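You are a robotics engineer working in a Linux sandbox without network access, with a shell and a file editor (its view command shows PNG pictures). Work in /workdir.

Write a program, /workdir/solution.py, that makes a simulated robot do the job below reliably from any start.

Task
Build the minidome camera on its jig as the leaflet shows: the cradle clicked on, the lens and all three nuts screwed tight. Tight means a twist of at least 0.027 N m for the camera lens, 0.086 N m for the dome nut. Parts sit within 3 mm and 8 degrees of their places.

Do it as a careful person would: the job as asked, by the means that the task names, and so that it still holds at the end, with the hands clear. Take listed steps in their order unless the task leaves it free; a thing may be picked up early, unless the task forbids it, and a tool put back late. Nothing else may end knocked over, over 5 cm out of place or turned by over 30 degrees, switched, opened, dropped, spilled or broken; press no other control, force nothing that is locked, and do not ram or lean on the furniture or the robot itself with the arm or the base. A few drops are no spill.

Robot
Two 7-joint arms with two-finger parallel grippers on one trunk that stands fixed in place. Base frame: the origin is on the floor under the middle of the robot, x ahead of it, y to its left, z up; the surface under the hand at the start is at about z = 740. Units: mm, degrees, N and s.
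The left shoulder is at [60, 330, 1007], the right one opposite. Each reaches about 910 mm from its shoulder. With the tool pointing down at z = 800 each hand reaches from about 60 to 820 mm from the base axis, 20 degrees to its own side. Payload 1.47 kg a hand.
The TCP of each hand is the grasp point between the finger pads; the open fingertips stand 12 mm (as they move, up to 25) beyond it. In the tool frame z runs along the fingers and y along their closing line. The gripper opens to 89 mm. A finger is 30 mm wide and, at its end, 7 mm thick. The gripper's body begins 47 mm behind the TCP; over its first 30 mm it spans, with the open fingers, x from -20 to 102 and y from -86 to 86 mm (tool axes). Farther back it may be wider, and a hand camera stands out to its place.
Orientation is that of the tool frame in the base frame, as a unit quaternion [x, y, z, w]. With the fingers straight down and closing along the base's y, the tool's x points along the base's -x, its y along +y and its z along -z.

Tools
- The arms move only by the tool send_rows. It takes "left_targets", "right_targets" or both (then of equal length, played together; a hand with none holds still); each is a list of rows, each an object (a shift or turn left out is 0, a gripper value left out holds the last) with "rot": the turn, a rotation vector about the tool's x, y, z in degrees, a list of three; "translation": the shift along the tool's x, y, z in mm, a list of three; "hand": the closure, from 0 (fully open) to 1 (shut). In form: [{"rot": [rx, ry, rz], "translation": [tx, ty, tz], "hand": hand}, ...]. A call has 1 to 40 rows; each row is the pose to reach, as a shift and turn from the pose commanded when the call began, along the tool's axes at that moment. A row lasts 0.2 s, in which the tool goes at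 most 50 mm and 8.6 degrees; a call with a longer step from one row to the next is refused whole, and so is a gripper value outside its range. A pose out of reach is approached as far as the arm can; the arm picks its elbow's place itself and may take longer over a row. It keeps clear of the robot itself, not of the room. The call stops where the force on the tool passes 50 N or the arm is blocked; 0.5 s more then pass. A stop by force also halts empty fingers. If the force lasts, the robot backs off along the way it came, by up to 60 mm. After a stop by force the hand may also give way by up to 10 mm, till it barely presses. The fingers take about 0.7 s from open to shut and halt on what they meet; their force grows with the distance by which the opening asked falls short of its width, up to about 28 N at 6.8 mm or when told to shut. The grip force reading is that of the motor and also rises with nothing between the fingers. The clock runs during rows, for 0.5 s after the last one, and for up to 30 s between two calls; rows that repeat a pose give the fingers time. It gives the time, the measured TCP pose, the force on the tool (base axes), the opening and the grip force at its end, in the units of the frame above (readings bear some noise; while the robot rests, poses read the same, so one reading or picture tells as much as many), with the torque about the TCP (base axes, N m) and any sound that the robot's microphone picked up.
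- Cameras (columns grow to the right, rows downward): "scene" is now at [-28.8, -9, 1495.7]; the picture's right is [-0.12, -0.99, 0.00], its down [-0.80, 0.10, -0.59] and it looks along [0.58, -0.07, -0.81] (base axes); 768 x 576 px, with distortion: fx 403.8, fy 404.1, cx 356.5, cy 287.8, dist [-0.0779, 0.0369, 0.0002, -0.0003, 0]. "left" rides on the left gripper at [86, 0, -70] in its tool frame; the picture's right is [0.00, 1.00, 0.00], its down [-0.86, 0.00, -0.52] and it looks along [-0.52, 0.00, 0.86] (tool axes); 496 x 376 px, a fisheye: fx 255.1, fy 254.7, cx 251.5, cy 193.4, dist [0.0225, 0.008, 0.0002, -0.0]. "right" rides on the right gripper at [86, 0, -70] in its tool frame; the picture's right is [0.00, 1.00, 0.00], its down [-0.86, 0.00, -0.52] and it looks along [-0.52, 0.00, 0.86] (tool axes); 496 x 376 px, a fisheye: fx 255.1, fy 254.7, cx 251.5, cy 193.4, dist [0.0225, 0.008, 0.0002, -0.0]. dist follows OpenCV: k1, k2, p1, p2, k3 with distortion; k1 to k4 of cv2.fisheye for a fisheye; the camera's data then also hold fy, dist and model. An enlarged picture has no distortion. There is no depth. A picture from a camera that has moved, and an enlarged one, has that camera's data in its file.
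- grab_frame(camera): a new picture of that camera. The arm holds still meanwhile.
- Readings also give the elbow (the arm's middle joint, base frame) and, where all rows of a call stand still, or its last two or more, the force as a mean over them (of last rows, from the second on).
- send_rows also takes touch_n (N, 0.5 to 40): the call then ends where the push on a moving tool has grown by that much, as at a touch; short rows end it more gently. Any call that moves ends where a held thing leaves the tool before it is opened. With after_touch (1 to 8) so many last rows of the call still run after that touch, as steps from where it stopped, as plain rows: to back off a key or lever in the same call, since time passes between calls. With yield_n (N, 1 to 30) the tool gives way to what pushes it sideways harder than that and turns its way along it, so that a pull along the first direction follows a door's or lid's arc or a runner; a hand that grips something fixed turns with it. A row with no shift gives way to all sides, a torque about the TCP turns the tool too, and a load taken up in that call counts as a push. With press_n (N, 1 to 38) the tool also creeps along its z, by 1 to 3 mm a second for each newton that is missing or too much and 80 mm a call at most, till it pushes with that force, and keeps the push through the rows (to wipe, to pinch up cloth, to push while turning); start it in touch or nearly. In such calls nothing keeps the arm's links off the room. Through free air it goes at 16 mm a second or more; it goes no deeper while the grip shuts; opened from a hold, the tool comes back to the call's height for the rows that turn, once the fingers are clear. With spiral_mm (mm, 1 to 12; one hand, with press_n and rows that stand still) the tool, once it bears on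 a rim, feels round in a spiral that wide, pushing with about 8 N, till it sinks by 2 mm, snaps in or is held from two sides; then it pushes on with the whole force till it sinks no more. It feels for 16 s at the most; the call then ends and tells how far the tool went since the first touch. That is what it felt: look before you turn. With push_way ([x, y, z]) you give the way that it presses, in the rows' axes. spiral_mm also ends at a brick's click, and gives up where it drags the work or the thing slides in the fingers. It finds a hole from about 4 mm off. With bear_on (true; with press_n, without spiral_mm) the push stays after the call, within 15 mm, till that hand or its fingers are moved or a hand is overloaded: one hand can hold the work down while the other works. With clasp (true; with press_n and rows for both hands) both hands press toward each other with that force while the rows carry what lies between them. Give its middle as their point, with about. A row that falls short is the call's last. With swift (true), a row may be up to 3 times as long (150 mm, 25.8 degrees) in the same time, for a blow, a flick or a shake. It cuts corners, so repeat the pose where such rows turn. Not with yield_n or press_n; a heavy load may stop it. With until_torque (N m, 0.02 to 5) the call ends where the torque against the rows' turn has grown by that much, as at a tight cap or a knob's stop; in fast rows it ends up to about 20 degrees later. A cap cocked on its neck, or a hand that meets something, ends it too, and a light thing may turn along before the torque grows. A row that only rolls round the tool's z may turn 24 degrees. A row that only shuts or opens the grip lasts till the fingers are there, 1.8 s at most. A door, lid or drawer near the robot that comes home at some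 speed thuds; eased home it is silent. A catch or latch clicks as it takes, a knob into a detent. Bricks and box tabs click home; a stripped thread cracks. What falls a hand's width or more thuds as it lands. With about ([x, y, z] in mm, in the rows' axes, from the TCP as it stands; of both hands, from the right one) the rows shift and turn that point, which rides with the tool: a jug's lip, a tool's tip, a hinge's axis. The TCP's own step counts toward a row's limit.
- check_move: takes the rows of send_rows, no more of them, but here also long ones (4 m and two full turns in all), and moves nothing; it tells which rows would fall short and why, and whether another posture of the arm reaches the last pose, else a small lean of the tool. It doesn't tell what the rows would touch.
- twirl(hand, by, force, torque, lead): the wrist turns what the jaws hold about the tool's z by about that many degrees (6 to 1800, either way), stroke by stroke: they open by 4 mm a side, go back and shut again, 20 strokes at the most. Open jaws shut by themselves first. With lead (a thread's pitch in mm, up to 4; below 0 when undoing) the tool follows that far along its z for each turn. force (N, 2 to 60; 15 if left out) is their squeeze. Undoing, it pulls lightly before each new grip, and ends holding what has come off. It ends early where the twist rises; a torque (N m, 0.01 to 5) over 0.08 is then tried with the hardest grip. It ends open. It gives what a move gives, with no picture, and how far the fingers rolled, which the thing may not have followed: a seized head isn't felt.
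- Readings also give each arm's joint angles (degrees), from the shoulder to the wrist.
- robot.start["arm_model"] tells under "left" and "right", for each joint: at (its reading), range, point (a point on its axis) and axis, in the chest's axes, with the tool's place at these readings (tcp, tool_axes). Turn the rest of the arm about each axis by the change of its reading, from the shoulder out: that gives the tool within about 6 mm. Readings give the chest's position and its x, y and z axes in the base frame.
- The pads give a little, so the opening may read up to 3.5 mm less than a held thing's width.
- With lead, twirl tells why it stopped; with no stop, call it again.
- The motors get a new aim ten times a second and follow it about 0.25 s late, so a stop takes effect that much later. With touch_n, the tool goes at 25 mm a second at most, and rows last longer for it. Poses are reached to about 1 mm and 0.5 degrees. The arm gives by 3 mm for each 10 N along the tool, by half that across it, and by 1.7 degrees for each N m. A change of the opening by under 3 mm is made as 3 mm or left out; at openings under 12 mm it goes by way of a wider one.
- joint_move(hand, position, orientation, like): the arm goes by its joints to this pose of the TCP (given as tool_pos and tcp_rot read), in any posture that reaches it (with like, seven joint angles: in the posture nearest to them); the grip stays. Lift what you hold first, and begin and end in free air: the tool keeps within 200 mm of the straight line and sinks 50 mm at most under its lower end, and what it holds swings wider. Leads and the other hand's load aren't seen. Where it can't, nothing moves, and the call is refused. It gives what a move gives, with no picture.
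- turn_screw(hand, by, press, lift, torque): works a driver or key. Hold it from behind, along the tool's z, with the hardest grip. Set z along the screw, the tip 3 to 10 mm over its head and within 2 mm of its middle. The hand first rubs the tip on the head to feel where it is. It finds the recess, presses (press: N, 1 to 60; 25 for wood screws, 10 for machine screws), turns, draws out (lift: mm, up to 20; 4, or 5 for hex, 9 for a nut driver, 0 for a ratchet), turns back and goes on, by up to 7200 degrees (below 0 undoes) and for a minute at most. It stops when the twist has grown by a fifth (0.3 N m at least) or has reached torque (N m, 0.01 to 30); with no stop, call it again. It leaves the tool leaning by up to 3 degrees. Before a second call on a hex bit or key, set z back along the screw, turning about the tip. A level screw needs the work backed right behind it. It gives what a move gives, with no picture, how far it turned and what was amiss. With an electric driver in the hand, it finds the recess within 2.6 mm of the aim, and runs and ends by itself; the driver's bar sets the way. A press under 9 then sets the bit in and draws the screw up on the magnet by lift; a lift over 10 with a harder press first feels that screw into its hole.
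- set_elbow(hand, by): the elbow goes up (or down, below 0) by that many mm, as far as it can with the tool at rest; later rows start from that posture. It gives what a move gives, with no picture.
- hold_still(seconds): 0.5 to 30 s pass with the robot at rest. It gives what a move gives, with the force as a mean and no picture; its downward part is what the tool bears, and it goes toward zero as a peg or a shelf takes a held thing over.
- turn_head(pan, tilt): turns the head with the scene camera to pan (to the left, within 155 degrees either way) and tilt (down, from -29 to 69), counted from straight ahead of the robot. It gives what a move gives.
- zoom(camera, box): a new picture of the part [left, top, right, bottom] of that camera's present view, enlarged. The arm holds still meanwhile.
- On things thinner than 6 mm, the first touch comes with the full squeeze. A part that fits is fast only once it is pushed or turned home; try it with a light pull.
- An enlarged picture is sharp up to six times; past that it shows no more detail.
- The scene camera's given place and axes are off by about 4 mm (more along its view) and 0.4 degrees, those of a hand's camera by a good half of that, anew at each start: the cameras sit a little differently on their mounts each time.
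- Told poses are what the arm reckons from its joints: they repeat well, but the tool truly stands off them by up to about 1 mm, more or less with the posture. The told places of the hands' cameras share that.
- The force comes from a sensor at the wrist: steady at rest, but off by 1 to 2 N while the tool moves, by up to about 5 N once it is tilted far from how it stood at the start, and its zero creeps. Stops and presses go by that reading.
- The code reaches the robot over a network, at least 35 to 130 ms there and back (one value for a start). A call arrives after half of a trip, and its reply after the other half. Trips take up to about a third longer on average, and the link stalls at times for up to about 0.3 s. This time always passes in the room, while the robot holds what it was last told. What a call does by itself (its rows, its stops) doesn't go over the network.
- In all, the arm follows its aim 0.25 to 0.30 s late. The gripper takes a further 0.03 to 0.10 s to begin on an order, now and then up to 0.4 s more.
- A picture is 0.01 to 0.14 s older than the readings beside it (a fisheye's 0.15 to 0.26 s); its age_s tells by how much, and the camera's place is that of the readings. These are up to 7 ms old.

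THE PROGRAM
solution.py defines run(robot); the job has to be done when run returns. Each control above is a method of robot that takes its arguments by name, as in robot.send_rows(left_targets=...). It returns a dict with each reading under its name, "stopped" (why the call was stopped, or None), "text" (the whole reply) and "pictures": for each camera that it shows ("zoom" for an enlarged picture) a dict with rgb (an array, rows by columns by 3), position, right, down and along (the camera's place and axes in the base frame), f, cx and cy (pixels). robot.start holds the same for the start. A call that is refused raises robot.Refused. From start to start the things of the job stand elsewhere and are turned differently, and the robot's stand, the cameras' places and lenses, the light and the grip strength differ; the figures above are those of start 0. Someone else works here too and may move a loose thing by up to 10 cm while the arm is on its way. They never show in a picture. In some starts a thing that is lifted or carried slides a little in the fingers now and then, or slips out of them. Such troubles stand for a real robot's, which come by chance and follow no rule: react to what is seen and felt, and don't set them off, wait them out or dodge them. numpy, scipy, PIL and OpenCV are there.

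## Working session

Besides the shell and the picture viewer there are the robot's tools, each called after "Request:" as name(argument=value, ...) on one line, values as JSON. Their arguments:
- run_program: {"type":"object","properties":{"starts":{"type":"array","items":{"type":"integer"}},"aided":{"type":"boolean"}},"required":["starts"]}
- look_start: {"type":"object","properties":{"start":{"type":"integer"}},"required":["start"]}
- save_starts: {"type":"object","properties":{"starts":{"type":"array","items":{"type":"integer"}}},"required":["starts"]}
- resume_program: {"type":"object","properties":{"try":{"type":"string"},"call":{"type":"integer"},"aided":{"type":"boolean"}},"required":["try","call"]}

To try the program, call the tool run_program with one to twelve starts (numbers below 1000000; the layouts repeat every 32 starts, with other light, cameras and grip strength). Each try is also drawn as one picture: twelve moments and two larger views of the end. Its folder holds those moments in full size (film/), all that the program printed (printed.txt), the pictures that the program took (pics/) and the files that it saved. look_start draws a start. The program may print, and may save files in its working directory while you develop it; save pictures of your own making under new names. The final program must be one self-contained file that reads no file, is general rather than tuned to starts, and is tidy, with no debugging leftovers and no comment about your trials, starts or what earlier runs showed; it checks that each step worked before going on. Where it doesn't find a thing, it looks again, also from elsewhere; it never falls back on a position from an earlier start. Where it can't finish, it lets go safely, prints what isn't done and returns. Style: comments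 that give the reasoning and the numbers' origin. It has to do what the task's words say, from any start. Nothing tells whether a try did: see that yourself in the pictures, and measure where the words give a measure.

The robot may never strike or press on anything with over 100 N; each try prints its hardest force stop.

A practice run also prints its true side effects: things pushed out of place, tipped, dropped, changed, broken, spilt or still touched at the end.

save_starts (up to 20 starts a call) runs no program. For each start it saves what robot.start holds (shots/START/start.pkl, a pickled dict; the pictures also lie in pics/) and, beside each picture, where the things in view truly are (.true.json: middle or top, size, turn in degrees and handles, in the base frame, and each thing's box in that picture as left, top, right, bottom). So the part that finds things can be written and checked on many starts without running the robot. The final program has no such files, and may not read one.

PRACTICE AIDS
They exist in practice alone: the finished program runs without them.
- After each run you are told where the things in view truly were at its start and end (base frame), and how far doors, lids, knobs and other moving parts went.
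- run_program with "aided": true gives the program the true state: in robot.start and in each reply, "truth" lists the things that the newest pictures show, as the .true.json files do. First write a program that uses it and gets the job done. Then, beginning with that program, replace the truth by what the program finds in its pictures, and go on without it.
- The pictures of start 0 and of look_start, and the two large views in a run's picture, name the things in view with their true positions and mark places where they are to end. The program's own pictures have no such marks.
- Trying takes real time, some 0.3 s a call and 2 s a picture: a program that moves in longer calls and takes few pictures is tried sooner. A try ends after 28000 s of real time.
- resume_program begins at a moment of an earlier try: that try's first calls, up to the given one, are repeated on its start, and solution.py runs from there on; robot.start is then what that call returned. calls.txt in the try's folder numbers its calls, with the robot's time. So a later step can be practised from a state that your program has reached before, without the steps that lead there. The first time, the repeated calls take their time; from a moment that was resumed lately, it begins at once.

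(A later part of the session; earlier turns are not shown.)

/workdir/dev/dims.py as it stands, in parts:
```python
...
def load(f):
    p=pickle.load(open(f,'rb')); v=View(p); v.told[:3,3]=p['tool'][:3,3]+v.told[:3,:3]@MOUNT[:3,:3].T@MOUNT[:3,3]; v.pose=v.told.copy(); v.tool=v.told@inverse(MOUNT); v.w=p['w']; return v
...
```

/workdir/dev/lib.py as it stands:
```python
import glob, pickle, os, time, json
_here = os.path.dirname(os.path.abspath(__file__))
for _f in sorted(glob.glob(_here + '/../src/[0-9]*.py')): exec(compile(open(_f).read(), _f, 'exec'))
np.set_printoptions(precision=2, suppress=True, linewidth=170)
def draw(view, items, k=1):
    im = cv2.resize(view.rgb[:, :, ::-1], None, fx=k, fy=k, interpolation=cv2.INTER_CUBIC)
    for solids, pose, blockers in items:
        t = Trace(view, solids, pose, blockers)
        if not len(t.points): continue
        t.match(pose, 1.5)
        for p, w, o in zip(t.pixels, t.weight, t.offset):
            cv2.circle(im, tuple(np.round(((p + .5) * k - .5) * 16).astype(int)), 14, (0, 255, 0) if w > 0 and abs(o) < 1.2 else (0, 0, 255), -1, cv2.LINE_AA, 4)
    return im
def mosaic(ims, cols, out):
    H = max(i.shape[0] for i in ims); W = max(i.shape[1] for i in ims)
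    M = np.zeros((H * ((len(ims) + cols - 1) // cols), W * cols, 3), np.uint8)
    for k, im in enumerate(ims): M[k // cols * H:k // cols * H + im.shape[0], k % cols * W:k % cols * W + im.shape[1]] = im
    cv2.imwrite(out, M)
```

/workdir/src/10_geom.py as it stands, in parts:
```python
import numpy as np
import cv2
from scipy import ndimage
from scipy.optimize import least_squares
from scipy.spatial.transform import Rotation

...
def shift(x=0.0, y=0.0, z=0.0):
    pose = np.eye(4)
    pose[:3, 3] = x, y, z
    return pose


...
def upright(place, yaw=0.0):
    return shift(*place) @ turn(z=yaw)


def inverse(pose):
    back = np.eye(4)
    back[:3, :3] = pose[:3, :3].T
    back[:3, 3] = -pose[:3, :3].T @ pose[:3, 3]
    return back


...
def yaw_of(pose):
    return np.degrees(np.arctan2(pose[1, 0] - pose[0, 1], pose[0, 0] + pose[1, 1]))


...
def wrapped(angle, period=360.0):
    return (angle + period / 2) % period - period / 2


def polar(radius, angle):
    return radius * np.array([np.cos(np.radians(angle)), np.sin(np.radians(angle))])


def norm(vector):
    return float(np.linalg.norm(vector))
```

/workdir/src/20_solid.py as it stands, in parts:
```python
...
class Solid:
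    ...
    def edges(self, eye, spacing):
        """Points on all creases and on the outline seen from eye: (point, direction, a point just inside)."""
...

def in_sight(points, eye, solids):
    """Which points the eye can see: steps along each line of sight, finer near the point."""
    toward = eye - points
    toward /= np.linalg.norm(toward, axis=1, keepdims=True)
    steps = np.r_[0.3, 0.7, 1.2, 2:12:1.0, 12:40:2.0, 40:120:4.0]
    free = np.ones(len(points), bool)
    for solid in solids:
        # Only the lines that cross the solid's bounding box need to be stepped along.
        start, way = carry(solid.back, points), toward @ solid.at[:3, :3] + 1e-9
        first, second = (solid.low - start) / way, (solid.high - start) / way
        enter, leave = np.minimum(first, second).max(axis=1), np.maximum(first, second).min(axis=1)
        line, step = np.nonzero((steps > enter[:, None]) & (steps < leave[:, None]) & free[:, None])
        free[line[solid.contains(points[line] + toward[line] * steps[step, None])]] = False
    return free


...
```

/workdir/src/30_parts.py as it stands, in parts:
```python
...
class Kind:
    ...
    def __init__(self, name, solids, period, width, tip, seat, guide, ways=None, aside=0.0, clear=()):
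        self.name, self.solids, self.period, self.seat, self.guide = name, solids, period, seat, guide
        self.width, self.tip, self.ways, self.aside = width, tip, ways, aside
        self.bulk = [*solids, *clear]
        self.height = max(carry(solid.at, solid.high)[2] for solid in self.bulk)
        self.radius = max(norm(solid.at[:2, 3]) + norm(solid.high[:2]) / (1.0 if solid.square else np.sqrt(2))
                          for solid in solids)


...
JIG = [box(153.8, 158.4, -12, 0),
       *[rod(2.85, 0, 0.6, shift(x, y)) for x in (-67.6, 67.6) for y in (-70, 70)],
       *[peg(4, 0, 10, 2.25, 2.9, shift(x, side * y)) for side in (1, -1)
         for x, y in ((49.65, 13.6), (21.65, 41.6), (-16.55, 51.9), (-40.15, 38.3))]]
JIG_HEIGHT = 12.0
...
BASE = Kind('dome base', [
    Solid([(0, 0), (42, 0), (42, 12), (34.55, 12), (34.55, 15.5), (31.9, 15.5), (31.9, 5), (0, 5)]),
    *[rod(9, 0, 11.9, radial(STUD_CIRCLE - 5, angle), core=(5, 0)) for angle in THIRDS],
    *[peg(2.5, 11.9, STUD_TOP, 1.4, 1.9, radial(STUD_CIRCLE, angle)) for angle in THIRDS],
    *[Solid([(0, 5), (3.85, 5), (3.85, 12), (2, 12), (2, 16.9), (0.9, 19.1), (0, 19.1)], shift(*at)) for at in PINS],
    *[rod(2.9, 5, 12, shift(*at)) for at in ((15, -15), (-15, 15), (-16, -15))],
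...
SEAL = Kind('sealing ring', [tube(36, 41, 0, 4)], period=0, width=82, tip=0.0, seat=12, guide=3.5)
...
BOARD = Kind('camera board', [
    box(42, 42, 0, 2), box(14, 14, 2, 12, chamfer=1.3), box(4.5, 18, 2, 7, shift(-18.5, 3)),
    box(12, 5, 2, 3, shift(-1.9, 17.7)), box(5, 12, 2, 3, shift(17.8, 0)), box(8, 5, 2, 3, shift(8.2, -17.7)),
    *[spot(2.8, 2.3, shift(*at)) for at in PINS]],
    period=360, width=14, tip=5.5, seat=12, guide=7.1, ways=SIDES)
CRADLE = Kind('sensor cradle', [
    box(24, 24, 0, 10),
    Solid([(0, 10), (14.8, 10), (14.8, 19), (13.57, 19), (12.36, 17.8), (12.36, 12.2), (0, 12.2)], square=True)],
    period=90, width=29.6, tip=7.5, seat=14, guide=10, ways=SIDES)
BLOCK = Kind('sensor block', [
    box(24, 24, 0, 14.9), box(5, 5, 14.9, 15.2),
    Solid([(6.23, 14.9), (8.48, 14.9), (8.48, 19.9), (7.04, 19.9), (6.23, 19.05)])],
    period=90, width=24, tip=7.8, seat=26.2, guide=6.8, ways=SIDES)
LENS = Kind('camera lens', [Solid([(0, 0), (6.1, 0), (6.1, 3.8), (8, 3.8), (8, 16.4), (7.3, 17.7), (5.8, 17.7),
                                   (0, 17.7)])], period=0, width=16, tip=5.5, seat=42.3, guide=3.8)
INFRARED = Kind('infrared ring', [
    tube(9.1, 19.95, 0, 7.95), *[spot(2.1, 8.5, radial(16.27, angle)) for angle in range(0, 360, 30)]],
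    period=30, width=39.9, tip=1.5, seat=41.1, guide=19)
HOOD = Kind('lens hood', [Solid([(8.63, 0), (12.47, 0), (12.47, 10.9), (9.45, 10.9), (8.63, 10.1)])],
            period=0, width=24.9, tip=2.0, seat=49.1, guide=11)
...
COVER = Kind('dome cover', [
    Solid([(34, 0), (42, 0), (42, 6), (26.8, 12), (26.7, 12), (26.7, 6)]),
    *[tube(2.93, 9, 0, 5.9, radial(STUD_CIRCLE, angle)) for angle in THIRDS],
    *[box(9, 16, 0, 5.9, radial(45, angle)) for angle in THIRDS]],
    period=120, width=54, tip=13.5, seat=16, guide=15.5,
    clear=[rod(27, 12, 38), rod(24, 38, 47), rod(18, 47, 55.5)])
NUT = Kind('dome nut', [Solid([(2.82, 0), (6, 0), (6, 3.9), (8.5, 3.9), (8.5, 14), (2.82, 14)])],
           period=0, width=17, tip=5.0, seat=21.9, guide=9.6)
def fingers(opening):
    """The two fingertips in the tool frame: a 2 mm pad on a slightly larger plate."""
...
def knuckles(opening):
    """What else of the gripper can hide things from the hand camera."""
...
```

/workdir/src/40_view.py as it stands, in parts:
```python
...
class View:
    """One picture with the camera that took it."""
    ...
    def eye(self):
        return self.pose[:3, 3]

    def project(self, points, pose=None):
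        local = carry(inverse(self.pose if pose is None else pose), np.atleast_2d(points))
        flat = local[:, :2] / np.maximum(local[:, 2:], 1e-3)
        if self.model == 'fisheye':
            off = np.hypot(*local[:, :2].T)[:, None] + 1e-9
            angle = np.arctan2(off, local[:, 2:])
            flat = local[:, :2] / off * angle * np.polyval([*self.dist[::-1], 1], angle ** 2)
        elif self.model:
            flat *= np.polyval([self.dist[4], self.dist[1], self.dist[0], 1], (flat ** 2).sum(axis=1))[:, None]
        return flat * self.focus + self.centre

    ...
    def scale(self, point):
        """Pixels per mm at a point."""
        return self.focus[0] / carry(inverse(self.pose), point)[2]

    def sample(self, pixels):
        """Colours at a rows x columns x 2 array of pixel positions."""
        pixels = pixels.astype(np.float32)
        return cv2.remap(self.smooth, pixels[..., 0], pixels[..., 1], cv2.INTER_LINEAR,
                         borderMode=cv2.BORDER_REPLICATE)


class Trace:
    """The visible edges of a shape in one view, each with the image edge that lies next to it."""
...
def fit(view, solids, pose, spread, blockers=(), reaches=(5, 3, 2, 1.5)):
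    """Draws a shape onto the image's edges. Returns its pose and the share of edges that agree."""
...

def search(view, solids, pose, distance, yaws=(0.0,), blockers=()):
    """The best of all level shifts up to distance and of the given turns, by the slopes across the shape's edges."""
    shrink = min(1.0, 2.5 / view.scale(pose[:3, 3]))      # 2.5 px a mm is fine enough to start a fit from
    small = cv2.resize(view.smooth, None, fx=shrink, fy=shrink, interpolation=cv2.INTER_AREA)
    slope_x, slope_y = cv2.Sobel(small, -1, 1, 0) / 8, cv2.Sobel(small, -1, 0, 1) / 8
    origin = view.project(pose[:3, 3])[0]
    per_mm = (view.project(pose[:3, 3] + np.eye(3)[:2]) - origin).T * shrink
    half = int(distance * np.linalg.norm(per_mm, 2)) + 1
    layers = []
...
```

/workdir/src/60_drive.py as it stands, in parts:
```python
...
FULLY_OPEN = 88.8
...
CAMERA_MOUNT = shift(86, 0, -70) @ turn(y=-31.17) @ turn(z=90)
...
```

View /workdir/pics/a.png

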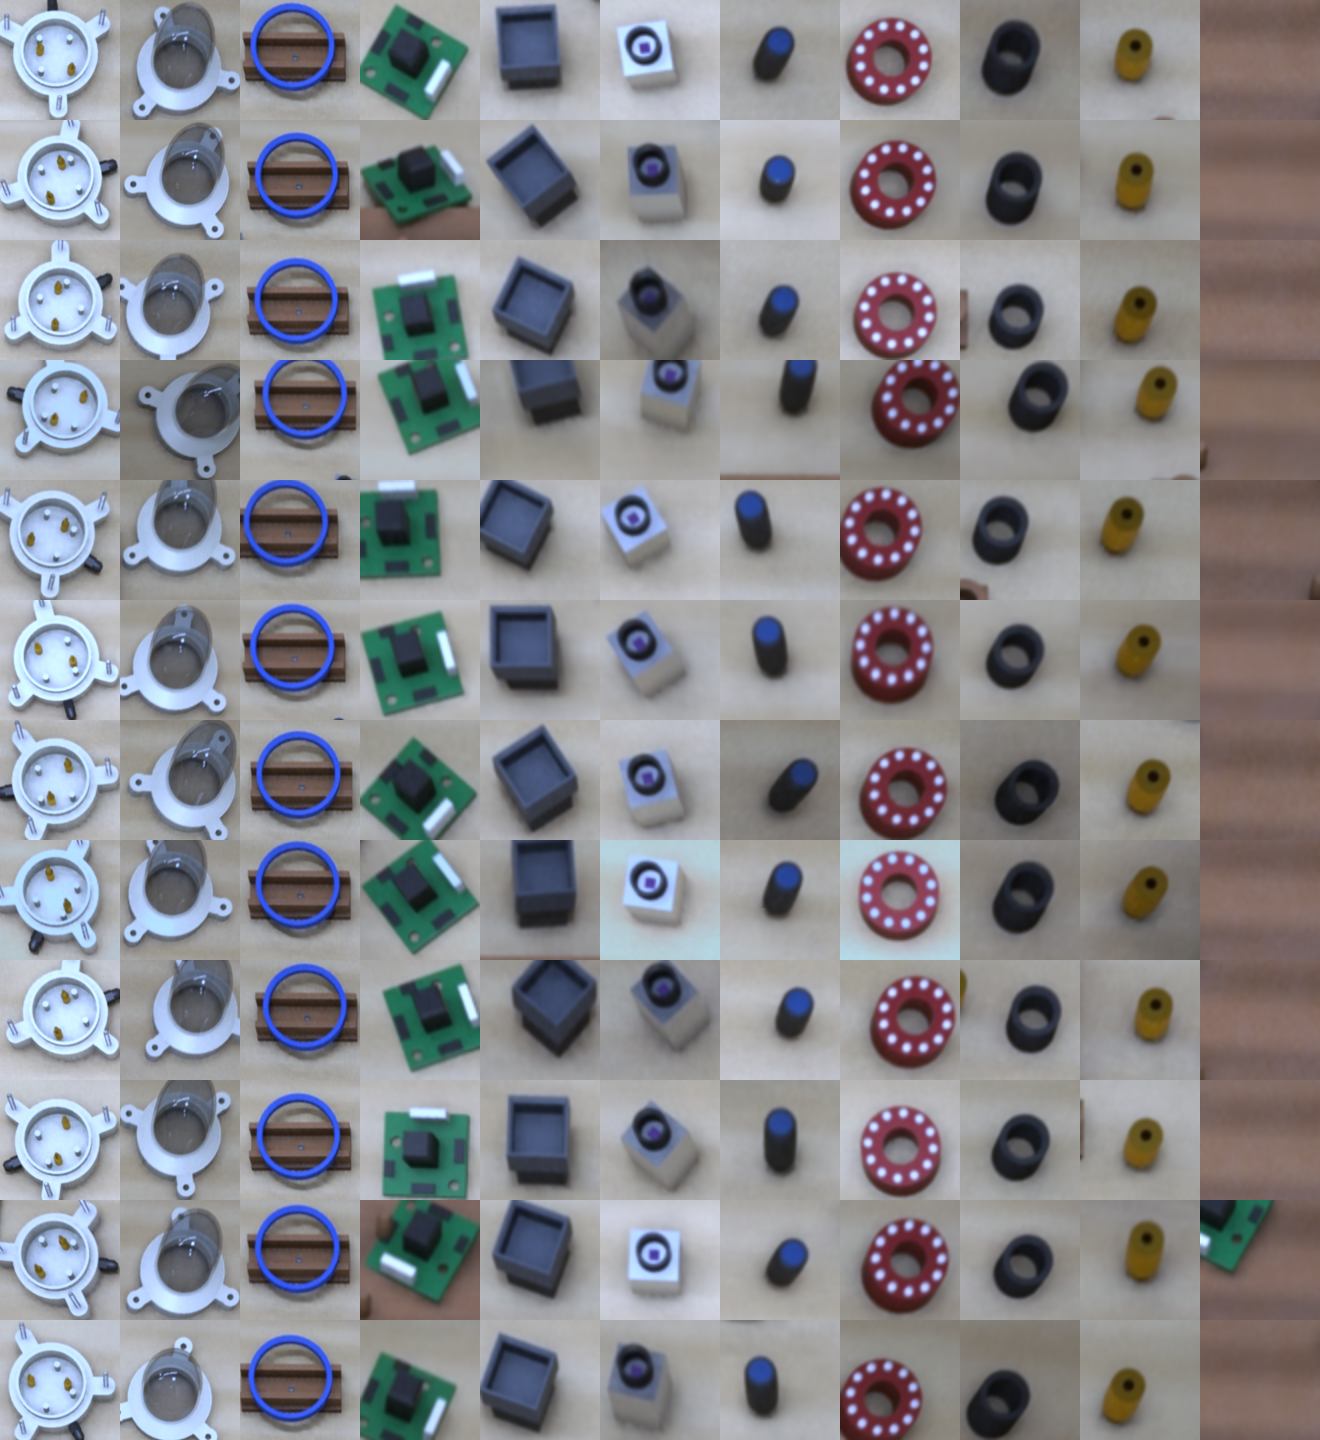

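```bash
cd /workdir; python3 - <<'E'
s=open('src/30_parts.py').read()
s=s.replace('''        self.radius = max(norm(solid.at[:2, 3]) + norm(solid.high[:2]) / (1.0 if solid.square else np.sqrt(2))
                          for solid in solids)
''','''        self.radius = np.hypot(*outline(solids)[:, :2].T).max()
''')
open('src/30_parts.py','w').write(s)
s=open('src/20_solid.py').read()
s=s.replace('''def in_sight(points, eye, solids):''','''def outline(solids):
    """Points all over the creases of a shape, enough to span its hull."""
    return np.vstack([solid.edges(solid.at[:3, 3] + [0, 0, 1000], 2.0)[0] for solid in solids])


def in_sight(points, eye, solids):''')
open('src/20_solid.py','w').write(s)
s=open('src/40_view.py').read()
a=s.index('def search(')
s=s[:a]+'''def search(view, solids, poses, distance, blockers=(), keep=1):
    """Slides each pose level by up to distance, scoring the slopes across its edges. Returns the best few."""
    place = poses[0][:3, 3]
    shrink = min(1.0, 2.5 / view.scale(place))      # 2.5 px a mm is fine enough to start a fit from
    per_mm = (view.project(place + np.eye(3)[:2]) - view.project(place)).T * shrink
    half = int(distance * np.linalg.norm(per_mm, 2)) + 1
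    traces = [Trace(view, solids, pose, blockers, pixels_apart=4 / shrink) for pose in poses]
    spots = [np.round((trace.pixels + 0.5) * shrink - 0.5).astype(int) for trace in traces]
    if not len(np.vstack(spots)):
        return []
    small = cv2.resize(view.smooth, None, fx=shrink, fy=shrink, interpolation=cv2.INTER_AREA)
    low, high = np.vstack(spots).min(axis=0), np.vstack(spots).max(axis=0) + 2 * half + 1
    small = cv2.copyMakeBorder(small, *[half] * 4, cv2.BORDER_REPLICATE)[low[1]:high[1], low[0]:high[0]]
    slope_x, slope_y = cv2.Sobel(small, -1, 1, 0) / 8, cv2.Sobel(small, -1, 0, 1) / 8
    layers = []
    for cosine, sine in polar(1, np.arange(12) * 15.0).T.astype(np.float32):
        across = np.linalg.norm(cosine * slope_x + sine * slope_y, axis=2)
        along = np.linalg.norm(cosine * slope_y - sine * slope_x, axis=2)
        lined_up = np.maximum(across - 1.5 * along, 0)
        layers.append(cv2.GaussianBlur(lined_up / (lined_up + 10 * view.grain), (0, 0), 1.0))
    moves = np.stack(np.meshgrid(*[np.arange(-half, half + 1)] * 2), axis=-1) @ np.linalg.inv(per_mm).T
    allowed = np.linalg.norm(moves, axis=2) <= distance
    found = []
    for pose, trace, pixels in zip(poses, traces, spots):
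        bins = np.round(np.degrees(np.arctan2(trace.across[:, 1], trace.across[:, 0])) / 15).astype(int) % 12
        score = np.zeros(allowed.shape, np.float32)
        for (column, row), k in zip(pixels - low, bins):
            score += layers[k][row:row + 2 * half + 1, column:column + 2 * half + 1]
        top = np.unravel_index(np.argmax(score * allowed), score.shape)
        found.append((-score[top] / max(len(bins), 12), len(found), shift(*moves[top]) @ pose))
    return [pose for _, _, pose in sorted(found)[:keep]]


def locate(view, solids, poses, distance, spread, blockers=(), keep=1):
    """Search, then fit. Returns the best pose and the share of its edges that agree with the picture."""
    fits = [fit(view, solids, pose, spread, blockers) for pose in search(view, solids, poses, distance, blockers, keep)]
    return max(fits, key=lambda found: found[1], default=(poses[0], 0.0))


'''
open('src/40_view.py','w').write(s)
E
cat > src/45_survey.py <<'E'
# ---------------------------------------------------------------- the bench from above

TABLE = 740.0
MAP_CORNER, MAP_SIZE = np.array([270.0, -660.0]), (740, 1200)      # all that the arms can reach, 1 mm a cell
# Colours as logarithms of (brightness, red over green, blue over green), each relative to the wood around,
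# which takes out the light and the camera's cast.
COLOURS = {'wood': [(0.1, 0, 0), (-0.3, 0, 0), (-0.6, 0, 0), (0.25, -0.1, 0.02)],
           'pale': [(0.2, -0.15, 0.2), (-0.2, -0.14, 0.22)], 'slate': [(-0.7, -0.19, 0.35)],
           'black': [(-1.5, -0.1, 0.2), (-1.1, -0.08, 0.17)], 'blue': [(-0.7, -0.7, 0.95)],
           'green': [(-0.5, -0.9, -0.2)], 'red': [(-1.2, 0.65, 0.25), (-0.6, 0.5, 0.2)],
           'brass': [(-0.7, 0.2, -1.0)], 'brown': [(-0.5, 0.19, -0.06), (-1.1, 0.22, -0.05)]}
# What each part shows from above: the colours that join into its patch, and that patch's usual area in mm2.
PATCHES = {BASE: (('pale',), 5500), COVER: (('pale',), 4000), SEAL: (('blue',), 1100), BOARD: (('green',), 1100),
           INFRARED: (('red',), 1000), NUT: (('brass',), 300), CRADLE: (('slate', 'black'), 1100),
           BLOCK: (('pale', 'slate', 'black', 'blue'), 700), LENS: (('slate', 'black', 'blue'), 400),
           HOOD: (('slate', 'black'), 580)}
LEVEL = [3, 3, 0, 0, 0, 3]       # spread for fitting a thing that stands level at a known height


def disc(radius):
    return cv2.getStructuringElement(cv2.MORPH_ELLIPSE, (2 * radius + 1,) * 2)


class Survey:
    """Pictures laid side by side on the bench top (rows along x, columns along y) and sorted by colour."""

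    def __init__(self, views):
        self.views = views
        cells = np.indices(MAP_SIZE).reshape(2, -1).T + MAP_CORNER
        points = np.c_[cells, np.full(len(cells), TABLE + 6)]
        self.rgb, inset = np.zeros((*MAP_SIZE, 3), np.float32), np.zeros(MAP_SIZE)
        for view in views:
            pixels = view.project(points).reshape(*MAP_SIZE, 2)
            within = np.minimum(pixels, view.size - 1 - pixels).min(axis=2)
            self.rgb[within > inset] = view.sample(pixels)[within > inset]
            inset = np.maximum(inset, within)
        self.rgb[inset == 0] = np.median(self.rgb[inset > 0], axis=0)
        logs = np.log(self.rgb + 4)
        colour = np.dstack([logs[..., 1], logs[..., 0] - logs[..., 1], logs[..., 2] - logs[..., 1]])
        # Wood is what most of the bench shows: first take it from the whole, then from 6 cm around each cell.
        self.classes = self._sorted(colour - np.median(colour[inset > 0], axis=0))
        wood = self.mask('wood').astype(np.float32)[..., None] + 1e-3
        near = ndimage.gaussian_filter(np.dstack([colour * wood, wood])[::10, ::10], (6, 6, 0))
        self.classes = self._sorted(colour - cv2.resize(near[..., :3] / near[..., 3:], MAP_SIZE[::-1]))

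    @staticmethod
    def _sorted(colour):
        weight = np.float32([0.3, 1, 0.8])       # brightness varies most, with the slope of a face and with shade
        return np.argmin([np.min([(((colour - np.float32(one)) * weight) ** 2).sum(axis=2) for one in some], axis=0)
                          for some in COLOURS.values()], axis=0)

    def mask(self, *names):
        return np.isin(self.classes, [list(COLOURS).index(name) for name in names]).astype(np.uint8)

    def patches(self, names, area):
        """Middles of the patches of these colours with about that area; fringes under 3 mm wide are dropped."""
        mask = cv2.morphologyEx(self.mask(*names), cv2.MORPH_OPEN, disc(1))
        _, _, stats, middles = cv2.connectedComponentsWithStats(cv2.morphologyEx(mask, cv2.MORPH_CLOSE, disc(2)))
        return [(middle[::-1] + MAP_CORNER, size) for middle, size in zip(middles[1:], stats[1:, cv2.CC_STAT_AREA])
                if 0.45 < size / area < 1.9]

    def view_of(self, point):
        return max(self.views, key=lambda view: np.minimum(view.project(point), view.size - view.project(point)).min())

    def jig(self):
        """The jig's pose and how well it fits; its pegs tell which way it faces."""
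        found = [(None, 0.0)]
        for middle, _ in self.patches(('brown',), 24000):
            place = np.r_[middle, TABLE + JIG_HEIGHT]
            poses = [upright(place, yaw) for yaw in range(0, 360, 5)]
            found.append(locate(self.view_of(place), JIG, poses, 30, LEVEL, keep=4))
        return max(found, key=lambda one: one[1])

    def sightings(self, kind):
        """(score, pose) of everything that may be a part of this kind."""
        found = []
        for middle, size in self.patches(*PATCHES[kind]):
            view = self.view_of(np.r_[middle, TABLE])
            sight = np.r_[middle, TABLE + 6] - view.eye
            fits = []
            for rest in (0.0, JIG_HEIGHT):
                # A patch's middle is the part's middle, seen at a slant.
                place = view.eye + sight * (TABLE + rest + min(kind.height / 2, 10) - view.eye[2]) / sight[2]
                poses = [upright([*place[:2], TABLE + rest], yaw) for yaw in np.arange(0, kind.period or 1, 7.5)]
                fits.append(locate(view, kind.solids, poses, 4 + kind.radius / 3, LEVEL, keep=3))
                break
            pose, support = max(fits, key=lambda one: one[1])
            found.append((support, pose, size))
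        return found


E
cat > dev/t_survey.py <<'E'
import sys; sys.path.insert(0,'dev')
from lib import *
NAME={'dome base':BASE,'dome cover':COVER,'blue sealing ring':SEAL,'camera board':BOARD,'sensor cradle':CRADLE,'sensor block':BLOCK,'camera lens':LENS,'infrared ring':INFRARED,'lens hood':HOOD,'dome nut':NUT}
PAL=np.array([(200,170,120),(255,255,255),(110,120,140),(0,0,0),(0,0,255),(0,200,0),(255,0,0),(255,220,0),(120,60,20)],np.uint8)
ims=[]; good={}; bad={}
for f in sorted(glob.glob('runs/006_start*/survey.pkl')):
    d=pickle.load(open(f,'rb')); t0=time.time(); S=Survey([View(t) for t in d['tiles']]); t1=time.time()
    J,q=S.jig(); T=d['scene']['truth']; r=[t for t in T if 'sealing' in t['name']][0]['centre']
    err=J[:2,3]-[r[0]-97.6,r[1]-189.9]
    ims.append(cv2.resize(PAL[S.classes][::-1,::-1,::-1],None,fx=.62,fy=.62,interpolation=cv2.INTER_AREA))
    for n,k in NAME.items():
        tr=[t for t in T if t['name']==n]; hit=0
        for sup,p,size in S.sightings(k):
            e=[norm(p[:2,3]-err-t['centre'][:2]) for t in tr]
            if min(e)<16: hit+=1; good.setdefault(n,[]).append((round(sup,2),int(size),int(min(e)),round(wrapped(yaw_of(p)-tr[0]['yaw']-90,k.period)) if k.period else 0))
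            else:
                o=min(T,key=lambda t:norm(p[:2,3]-err-t['centre'][:2])); bad.setdefault(n,[]).append((round(sup,2),int(size),o['name'].split()[-1] if norm(p[:2,3]-err-o['centre'][:2])<60 else tuple(int(x) for x in p[:2,3]-J[:2,3])))
        if hit<len(tr): print('MISS',f,n)
    print(f[9:16],'jig',err,round(yaw_of(J),1),round(q,2),round(t1-t0,1),round(time.time()-t1,1))
for n in NAME: print(n,sorted(good.get(n,[]))[:12],'\n   bad',len(bad.get(n,[])),sorted(bad.get(n,[]),key=lambda a:-a[0])[:6])
mosaic([ims[i] for i in (0,1,2,7,10,11)],2,'pics/a.png')
E
python3 dev/t_survey.py
```

```text
start0/ jig [5.73 4.68] -0.1 0.84 1.7 9.5
start10 jig [-0.11  2.96] 0.1 0.81 1.6 9.8
start12 jig [-5.67  2.9 ] 0.0 0.78 1.5 9.9
MISS runs/006_start13/survey.pkl blue sealing ring
start13 jig [15.67 -6.11] -0.3 0.56 1.5 8.6
start14 jig [ 9.28 11.32] 0.0 0.76 1.4 9.2
start33 jig [6.57 4.28] 0.1 0.89 1.5 9.5
start35 jig [-2.32 -2.87] -0.3 0.78 1.5 10.0
start38 jig [7.75 0.27] -0.3 0.87 1.5 9.4
start4/ jig [ 5.76 -6.2 ] -0.4 0.76 1.6 9.2
start43 jig [-0.8   0.11] 0.1 0.88 1.5 9.3
start5/ jig [2.8  0.07] -0.3 0.57 1.5 9.7
start8/ jig [-5.14  8.42] -0.0 0.88 1.5 9.0
dome base [(0.83, 6799, 1, 0), (0.84, 6676, 7, 0), (0.85, 6571, 2, -1), (0.86, 6661, 3, 0), (0.86, 6707, 2, 0), (0.88, 6487, 0, 0), (0.88, 6647, 2, -1), (0.9, 6363, 1, 0), (0.9, 6502, 4, 0), (0.9, 6534, 4, 0), (0.91, 6597, 1, 0), (0.91, 6601, 4, 0)] 
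   bad 12 [(0.38, 4828, 'cover'), (0.37, 4960, 'cover'), (0.37, 3098, 'cover'), (0.36, 4671, 'cover'), (0.35, 4691, 'cover'), (0.35, 4665, 'cover')]
dome cover [(0.87, 4410, 13, 0), (0.89, 4828, 11, 0), (0.89, 4960, 10, 0), (0.91, 3098, 9, 0), (0.91, 5001, 9, 0), (0.92, 4665, 10, 0), (0.92, 4671, 10, 0), (0.92, 4688, 10, 0), (0.93, 4632, 10, 0), (0.94, 4691, 9, 0), (0.94, 4749, 10, -1), (0.96, 4504, 9, 0)] 
   bad 24 [(0.68, 6502, 'base'), (0.67, 6534, 'base'), (0.64, 6363, 'base'), (0.61, 6647, 'base'), (0.6, 6597, 'base'), (0.56, 6487, 'base')]
blue sealing ring [(0.61, 1431, 15, 0), (0.61, 1462, 14, 0), (0.63, 1452, 14, 0), (0.64, 1454, 13, 0), (0.65, 1420, 12, 0), (0.69, 1435, 13, 0), (0.73, 1455, 13, 0), (0.76, 1394, 13, 0), (0.85, 1403, 11, 0), (0.91, 1399, 11, 0), (0.93, 1437, 11, 0)] 
   bad 1 [(0.6, 1356, 'ring')]
camera board [(0.45, 859, 8, 0), (0.75, 1069, 6, 0), (0.78, 1129, 11, 2), (0.79, 1137, 2, 0), (0.79, 1167, 2, 0), (0.81, 1093, 1, 0), (0.81, 1165, 2, 0), (0.82, 1114, 0, 0), (0.83, 1055, 0, 0), (0.83, 1136, 1, 0), (0.84, 1117, 2, -1), (0.86, 1157, 2, 0)] 
   bad 12 [(0.19, 1335, (-53, 554)), (0.18, 1072, (-17, 550)), (0.17, 1068, (-21, 543)), (0.17, 1345, (-54, 558)), (0.17, 1011, (-17, 550)), (0.16, 1174, (-36, 555))]
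sensor cradle [(0.63, 1254, 6, 0), (0.66, 1095, 0, 0), (0.67, 1237, 0, -1), (0.73, 1239, 4, 0), (0.74, 1173, 2, 0), (0.74, 1188, 0, 0), (0.74, 1214, 1, 0), (0.75, 1169, 1, 0), (0.77, 1284, 2, 0), (0.78, 1368, 1, -1), (0.81, 1212, 2, -1), (0.84, 1155, 2, 0)] 
   bad 40 [(0.69, 537, (251, -122)), (0.48, 1251, (333, -412)), (0.41, 643, 'hood'), (0.38, 562, 'hood'), (0.38, 538, 'hood'), (0.36, 543, 'hood')]
sensor block [(0.69, 607, 1, 0), (0.73, 484, 2, 0), (0.73, 604, 2, 0), (0.74, 593, 1, -1), (0.75, 548, 3, -1), (0.76, 615, 5, 0), (0.76, 649, 2, 0), (0.77, 570, 1, 0), (0.78, 635, 0, 0), (0.79, 572, 3, 0), (0.8, 632, 1, 0), (0.81, 564, 1, 0)] 
   bad 67 [(0.66, 524, (322, 40)), (0.62, 333, (317, 43)), (0.59, 1292, (310, 294)), (0.58, 1098, (304, 290)), (0.56, 356, (341, 387)), (0.5, 650, 'hood')]
camera lens [(0.55, 347, 0, 0), (0.6, 316, 1, 0), (0.6, 345, 1, 0), (0.6, 386, 0, 0), (0.61, 322, 2, 0), (0.62, 347, 2, 0), (0.64, 285, 1, 0), (0.66, 312, 1, 0), (0.66, 325, 2, 0), (0.69, 364, 0, 0), (0.7, 289, 3, 0), (0.74, 257, 1, 0)] 
   bad 95 [(0.73, 537, (251, -128)), (0.66, 273, 'block'), (0.65, 251, (262, 56)), (0.62, 219, 'block'), (0.61, 302, 'block'), (0.6, 209, (239, -126))]
infrared ring [(0.95, 1131, 2, -1), (0.95, 1140, 2, -1), (0.96, 1110, 0, 0), (0.96, 1134, 1, 0), (0.96, 1169, 3, 0), (0.96, 1172, 1, 0), (0.97, 926, 2, 0), (0.97, 994, 0, 0), (0.97, 1030, 1, 0), (0.97, 1042, 2, 0), (0.97, 1119, 2, 0), (0.97, 1141, 2, -1)] 
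   bad 17 [(0.49, 557, (237, -351)), (0.48, 548, (241, -349)), (0.47, 560, (238, -346)), (0.47, 567, (239, -349)), (0.46, 595, (240, -353)), (0.42, 560, (233, -352))]
lens hood [(0.81, 704, 1, 0), (0.82, 640, 2, 0), (0.84, 646, 0, 0), (0.84, 660, 4, 0), (0.86, 543, 1, 0), (0.87, 598, 2, 0), (0.88, 488, 1, 0), (0.88, 502, 1, 0), (0.88, 538, 2, 0), (0.88, 571, 1, 0), (0.88, 643, 0, 0), (0.89, 562, 1, 0)] 
   bad 58 [(0.81, 537, (258, -129)), (0.66, 320, (288, 51)), (0.63, 326, (283, 54)), (0.62, 264, (277, 41)), (0.61, 303, (267, 40)), (0.59, 310, 'block')]
dome nut [(0.83, 336, 1, 0), (0.86, 376, 1, 0), (0.88, 321, 2, 0), (0.88, 329, 2, 0), (0.88, 335, 1, 0), (0.88, 337, 0, 0), (0.88, 376, 0, 0), (0.88, 383, 2, 0), (0.9, 312, 1, 0), (0.9, 343, 0, 0), (0.91, 343, 1, 0), (0.91, 378, 2, 0)] 
   bad 0 []
```

View /workdir/pics/a.png

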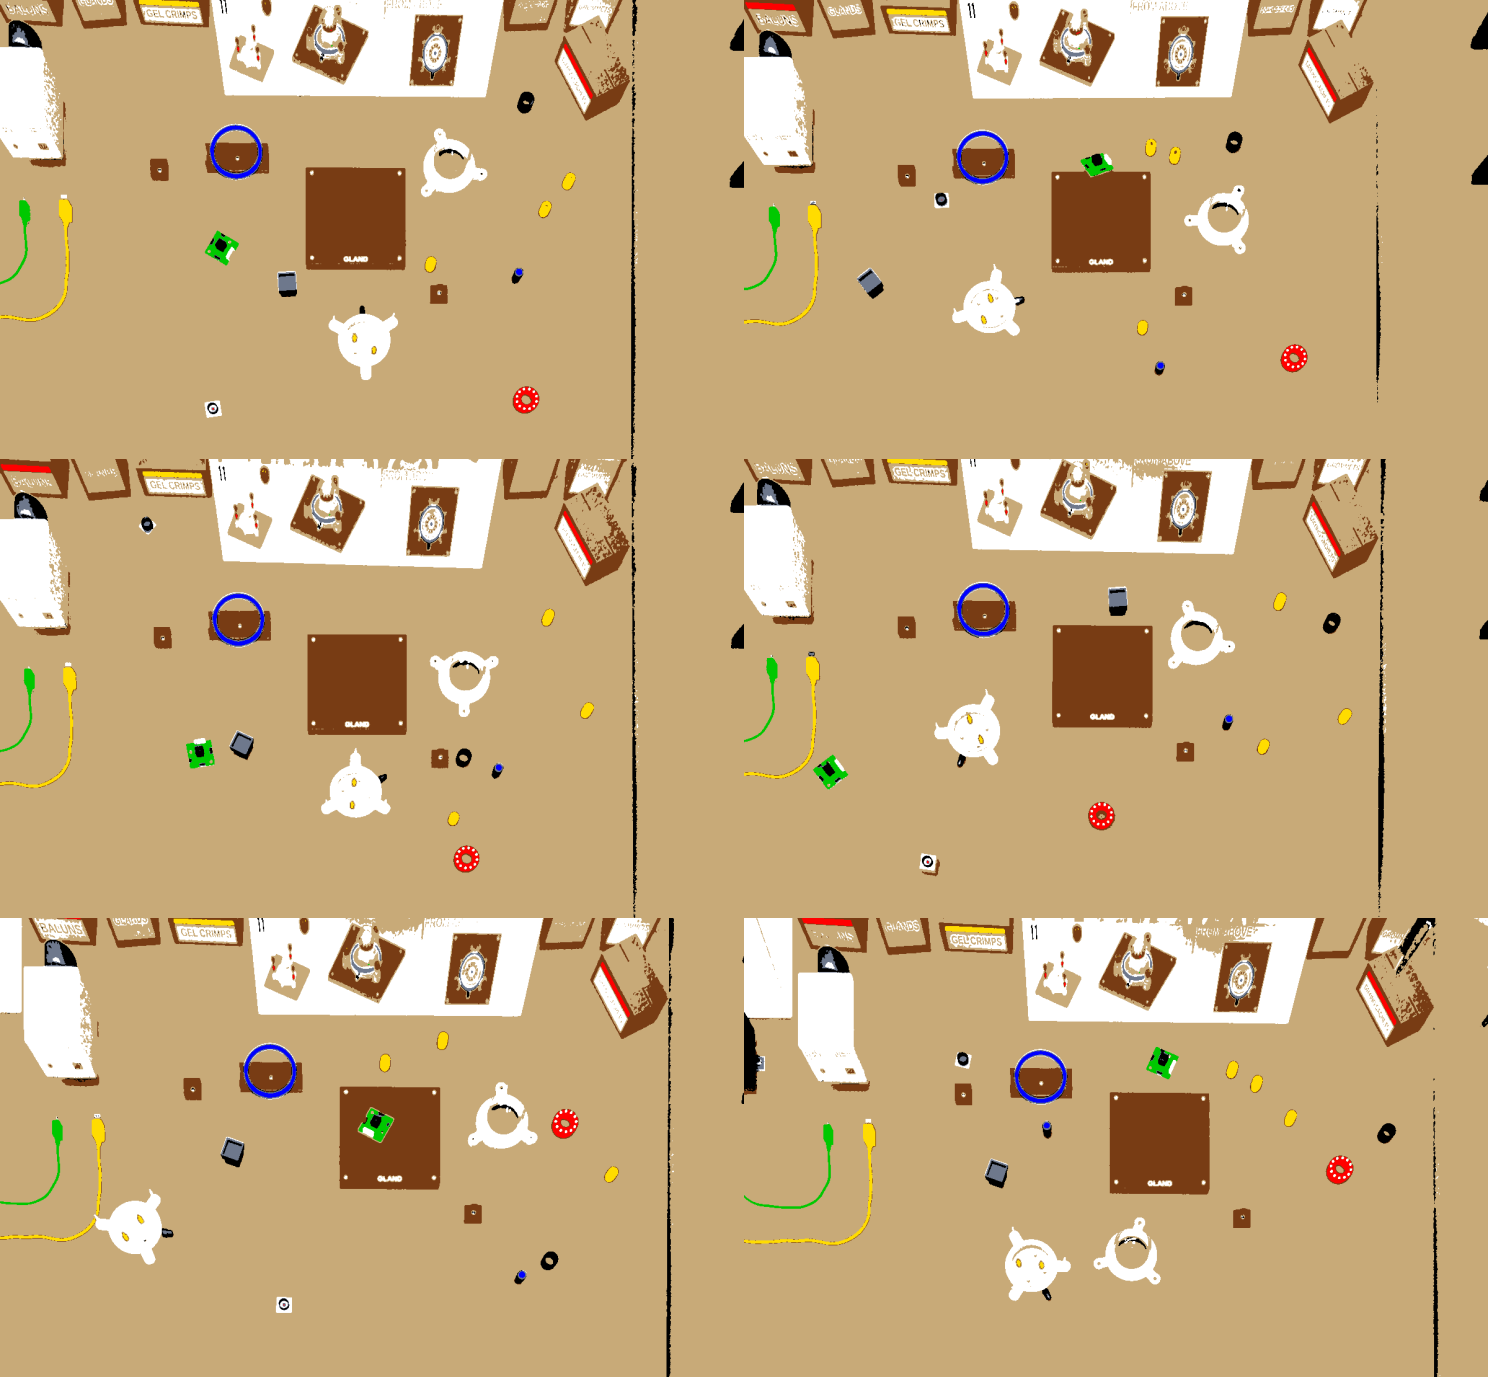

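```bash
cd /workdir; python3 - <<'E'
s=open('src/40_view.py').read()
s=s.replace('''    def project(self, points, pose=None):''','''    def within(self, frame):
        """The same picture, with the camera's pose reckoned in another frame."""
        other = copy.copy(self)
        other.pose = inverse(frame) @ self.pose
        return other

    def project(self, points, pose=None):''')
open('src/40_view.py','w').write(s)
s=open('src/10_geom.py').read()
s=s.replace("import numpy as np\nimport cv2\nfrom scipy import ndimage\nfrom scipy.optimize import least_squares\n","import copy\n\nimport cv2\nimport numpy as np\nfrom scipy import ndimage\n")
open('src/10_geom.py','w').write(s)
E
sed -i '1s/.*/import glob, pickle, os, time, json\nfrom scipy.optimize import least_squares/' dev/lib.py
cat > /tmp/f.py <<'E'
import sys; sys.path.insert(0,'dev')
from lib import *
st=pickle.load(open('dev/dims.pkl','rb'))
for k,c in st['C'].items(): print(k,CAMERA_MOUNT[:3,:3]@c[:3],c[3:])
ims=[]
for f in sorted(glob.glob('runs/006_start*/survey.pkl')):
    d=pickle.load(open(f,'rb'))
    for h in ('left','right'):
        p=d['fing_'+h]; v=View(p); v.pose=CAMERA_MOUNT; w=FULLY_OPEN+float(sys.argv[1]); t0=time.time()
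        sight=np.array([-.72,0,.69])
        pose,q=locate(v,fingers(w),[shift(*sight*k) for k in np.arange(-6,6.1,1.5)],6,[2,2,2,0,0,0],knuckles(w),keep=3)
        print(f[9:16],h,p['w'],-pose[:3,3],round(q,2),round(time.time()-t0,1),end=' | ')
        v.rgb=(255*(v.rgb/255.)**.55).astype(np.uint8); ims.append(draw(v,[(fingers(w),pose,knuckles(w))])[::-1,::-1][60:400])
    print()
mosaic(ims[:6],3,'pics/a.png')
E
python3 /tmp/f.py 0
```

```text
(0, 'right') [-0.77  1.31  0.15] [ 0.08 -0.01 -0.06]
(2, 'right') [-0.96  3.83 -0.63] [-0.04  0.11 -0.03]
(13, 'left') [-0.46 -1.17  0.8 ] [-0.04  0.05  0.06]
(13, 'right') [-2.23  2.23  0.03] [-0.16  0.1   0.02]
(7, 'right') [ 1.06 -1.02 -1.  ] [0.   0.04 0.03]
start0/ left 88.7 [ 1.37  0.01 -0.72] 0.7 0.2 | start0/ right 88.7 [-0.89  1.39  0.98] 0.63 0.2 | 
start10 left 88.8 [-2.03  0.5   2.41] 0.61 0.2 | start10 right 88.8 [ 3.65 -0.4  -3.63] 0.68 0.2 | 
start12 left 88.8 [-0.62  0.1   1.52] 0.59 0.2 | start12 right 88.8 [-2.7  -1.54 -1.2 ] 0.53 0.2 | 
start13 left 89.0 [-2.   -1.28  3.87] 0.7 0.2 | start13 right 89.0 [-2.14  2.41  0.43] 0.62 0.2 | 
start14 left 88.8 [ 0.49 -1.11  0.88] 0.62 0.2 | start14 right 88.8 [-2.33  1.4   3.1 ] 0.48 0.2 | 
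start33 left 88.9 [ 2.07 -0.25  1.38] 0.63 0.2 | start33 right 88.9 [0.14 1.69 1.32] 0.63 0.2 | 
start35 left 88.8 [-2.94  0.71 -0.51] 0.6 0.2 | start35 right 88.8 [ 1.78  2.57 -5.26] 0.63 0.2 | 
start38 left 88.7 [ 0.59 -0.25 -1.91] 0.75 0.2 | start38 right 88.7 [ 2.29 -1.09 -2.73] 0.67 0.2 | 
start4/ left 88.9 [ 3.21  1.   -1.49] 0.69 0.2 | start4/ right 88.9 [-0.08  0.43 -2.63] 0.55 0.2 | 
start43 left 88.8 [ 1.71  0.99 -5.47] 0.5 0.2 | start43 right 88.8 [-3.81  0.09  2.83] 0.6 0.2 | 
start5/ left 88.7 [ 0.87  1.52 -2.17] 0.57 0.2 | start5/ right 88.7 [-2.78  0.47  5.8 ] 0.6 0.2 | 
start8/ left 88.8 [ 2.35  0.21 -3.58] 0.66 0.2 | start8/ right 88.8 [ 0.93 -2.2  -0.53] 0.78 0.2 | 
```

View /workdir/pics/a.png

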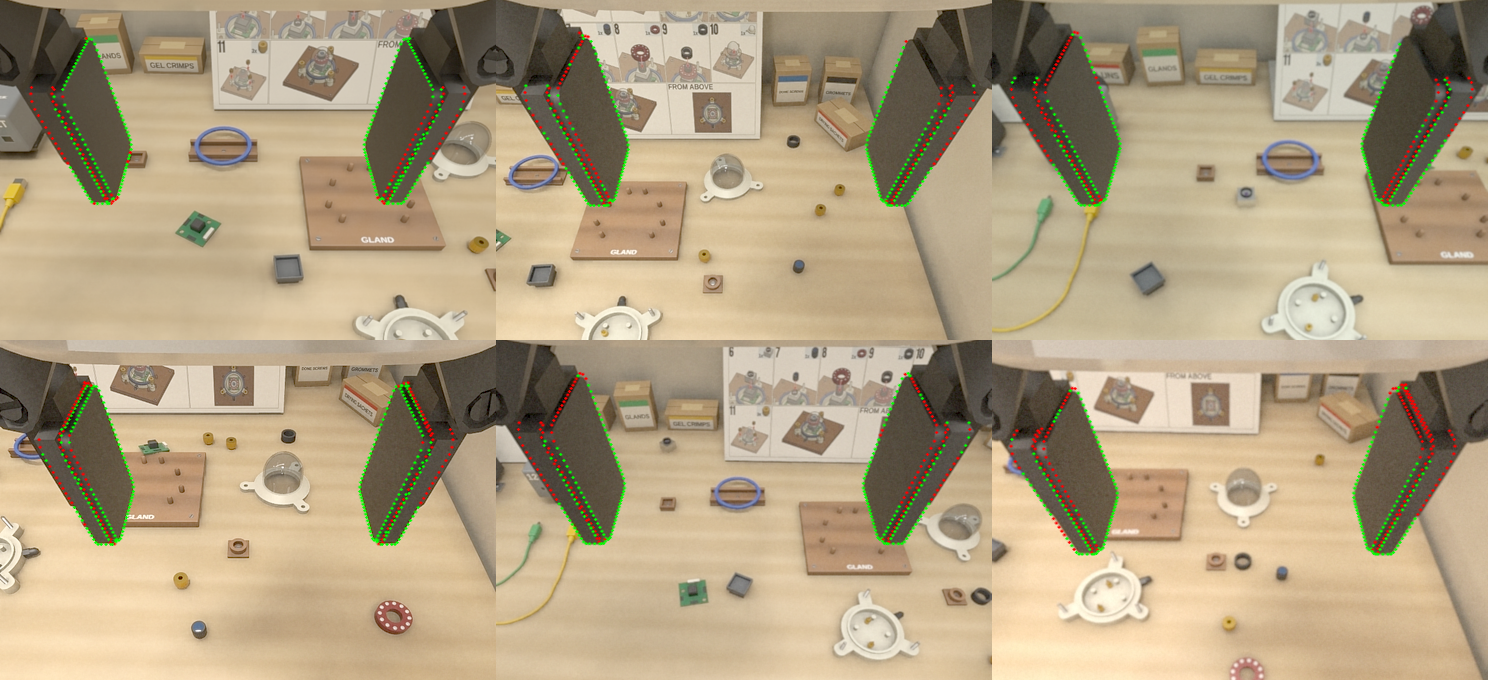

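```bash
cd /workdir; cat > /tmp/f2.py <<'E'
import sys; sys.path.insert(0,'dev')
from lib import *
ims=[]
sight=np.array([-.72,0,.69])
def one(p,name):
    v=View(p); v.pose=CAMERA_MOUNT; w=p['w'] if p['w']<88 else FULLY_OPEN
    pose,q=locate(v,fingers(w),[shift(*sight*k) for k in np.arange(-6,6.1,1.5)],6,[2,2,2,0,0,0],knuckles(w),keep=5)
    print(name,p['w'],-pose[:3,3],round(q,2),p['f'],p['cx'],p['cy'])
    v.rgb=(255*(v.rgb/255.)**.5).astype(np.uint8); return draw(v,[(fingers(w),pose,knuckles(w))],2)[::-1,::-1]
for s in (0,2,13):
  for f in sorted(glob.glob(f'runs/005_start{s}/fing*')):
    im=one(pickle.load(open(f,'rb')),f)
    if s==13 and '1_0' in f: ims.append(im[150:650])
ims.append(one(pickle.load(open('runs/006_start13/survey.pkl','rb'))['fing_left'],'006')[150:650])
mosaic(ims,1,'pics/a.png')
E
python3 /tmp/f2.py
```

```text
runs/005_start0/fing_right_1_0.pkl 88.7 [-0.88  1.36  0.87] 0.69 354.9 248.9 133.7
runs/005_start0/fing_right_1_45.pkl 49.0 [-0.63  1.34  0.86] 0.78 551.7 244.9 74.5
runs/005_start0/fing_right_1_80.pkl 18.0 [-0.54  1.31  0.47] 0.87 873.4 243.7 1.1
runs/005_start0/fing_right_3_60.pkl 35.7 [-0.42  1.36  0.31] 0.75 660.0 244.5 45.8
runs/005_start2/fing_right_1_0.pkl 88.8 [-1.14  4.43 -0.63] 0.61 359.9 250.1 129.1
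runs/005_start2/fing_right_1_45.pkl 48.9 [-0.92  4.12 -0.15] 0.67 562.6 253.6 62.1
runs/005_start2/fing_right_1_80.pkl 18.1 [-0.32  4.17 -1.22] 0.81 871.1 249.7 -11.7
runs/005_start2/fing_right_3_60.pkl 36.0 [-0.69  4.12 -0.65] 0.74 672.0 252.6 34.8
runs/005_start13/fing_left_1_0.pkl 89.0 [-1.96 -1.33  3.76] 0.77 356.6 252.4 132.1
runs/005_start13/fing_left_1_45.pkl 48.6 [-2.28 -1.33  4.48] 0.74 549.6 253.5 70.5
runs/005_start13/fing_left_1_80.pkl 17.9 [-1.79 -1.33  3.67] 0.82 871.8 259.9 -12.3
runs/005_start13/fing_left_3_60.pkl 35.5 [-1.99 -1.32  4.06] 0.79 663.9 259.2 41.5
006 89.0 [-2.   -1.28  3.87] 0.7 320.0 247.8 173.8
```

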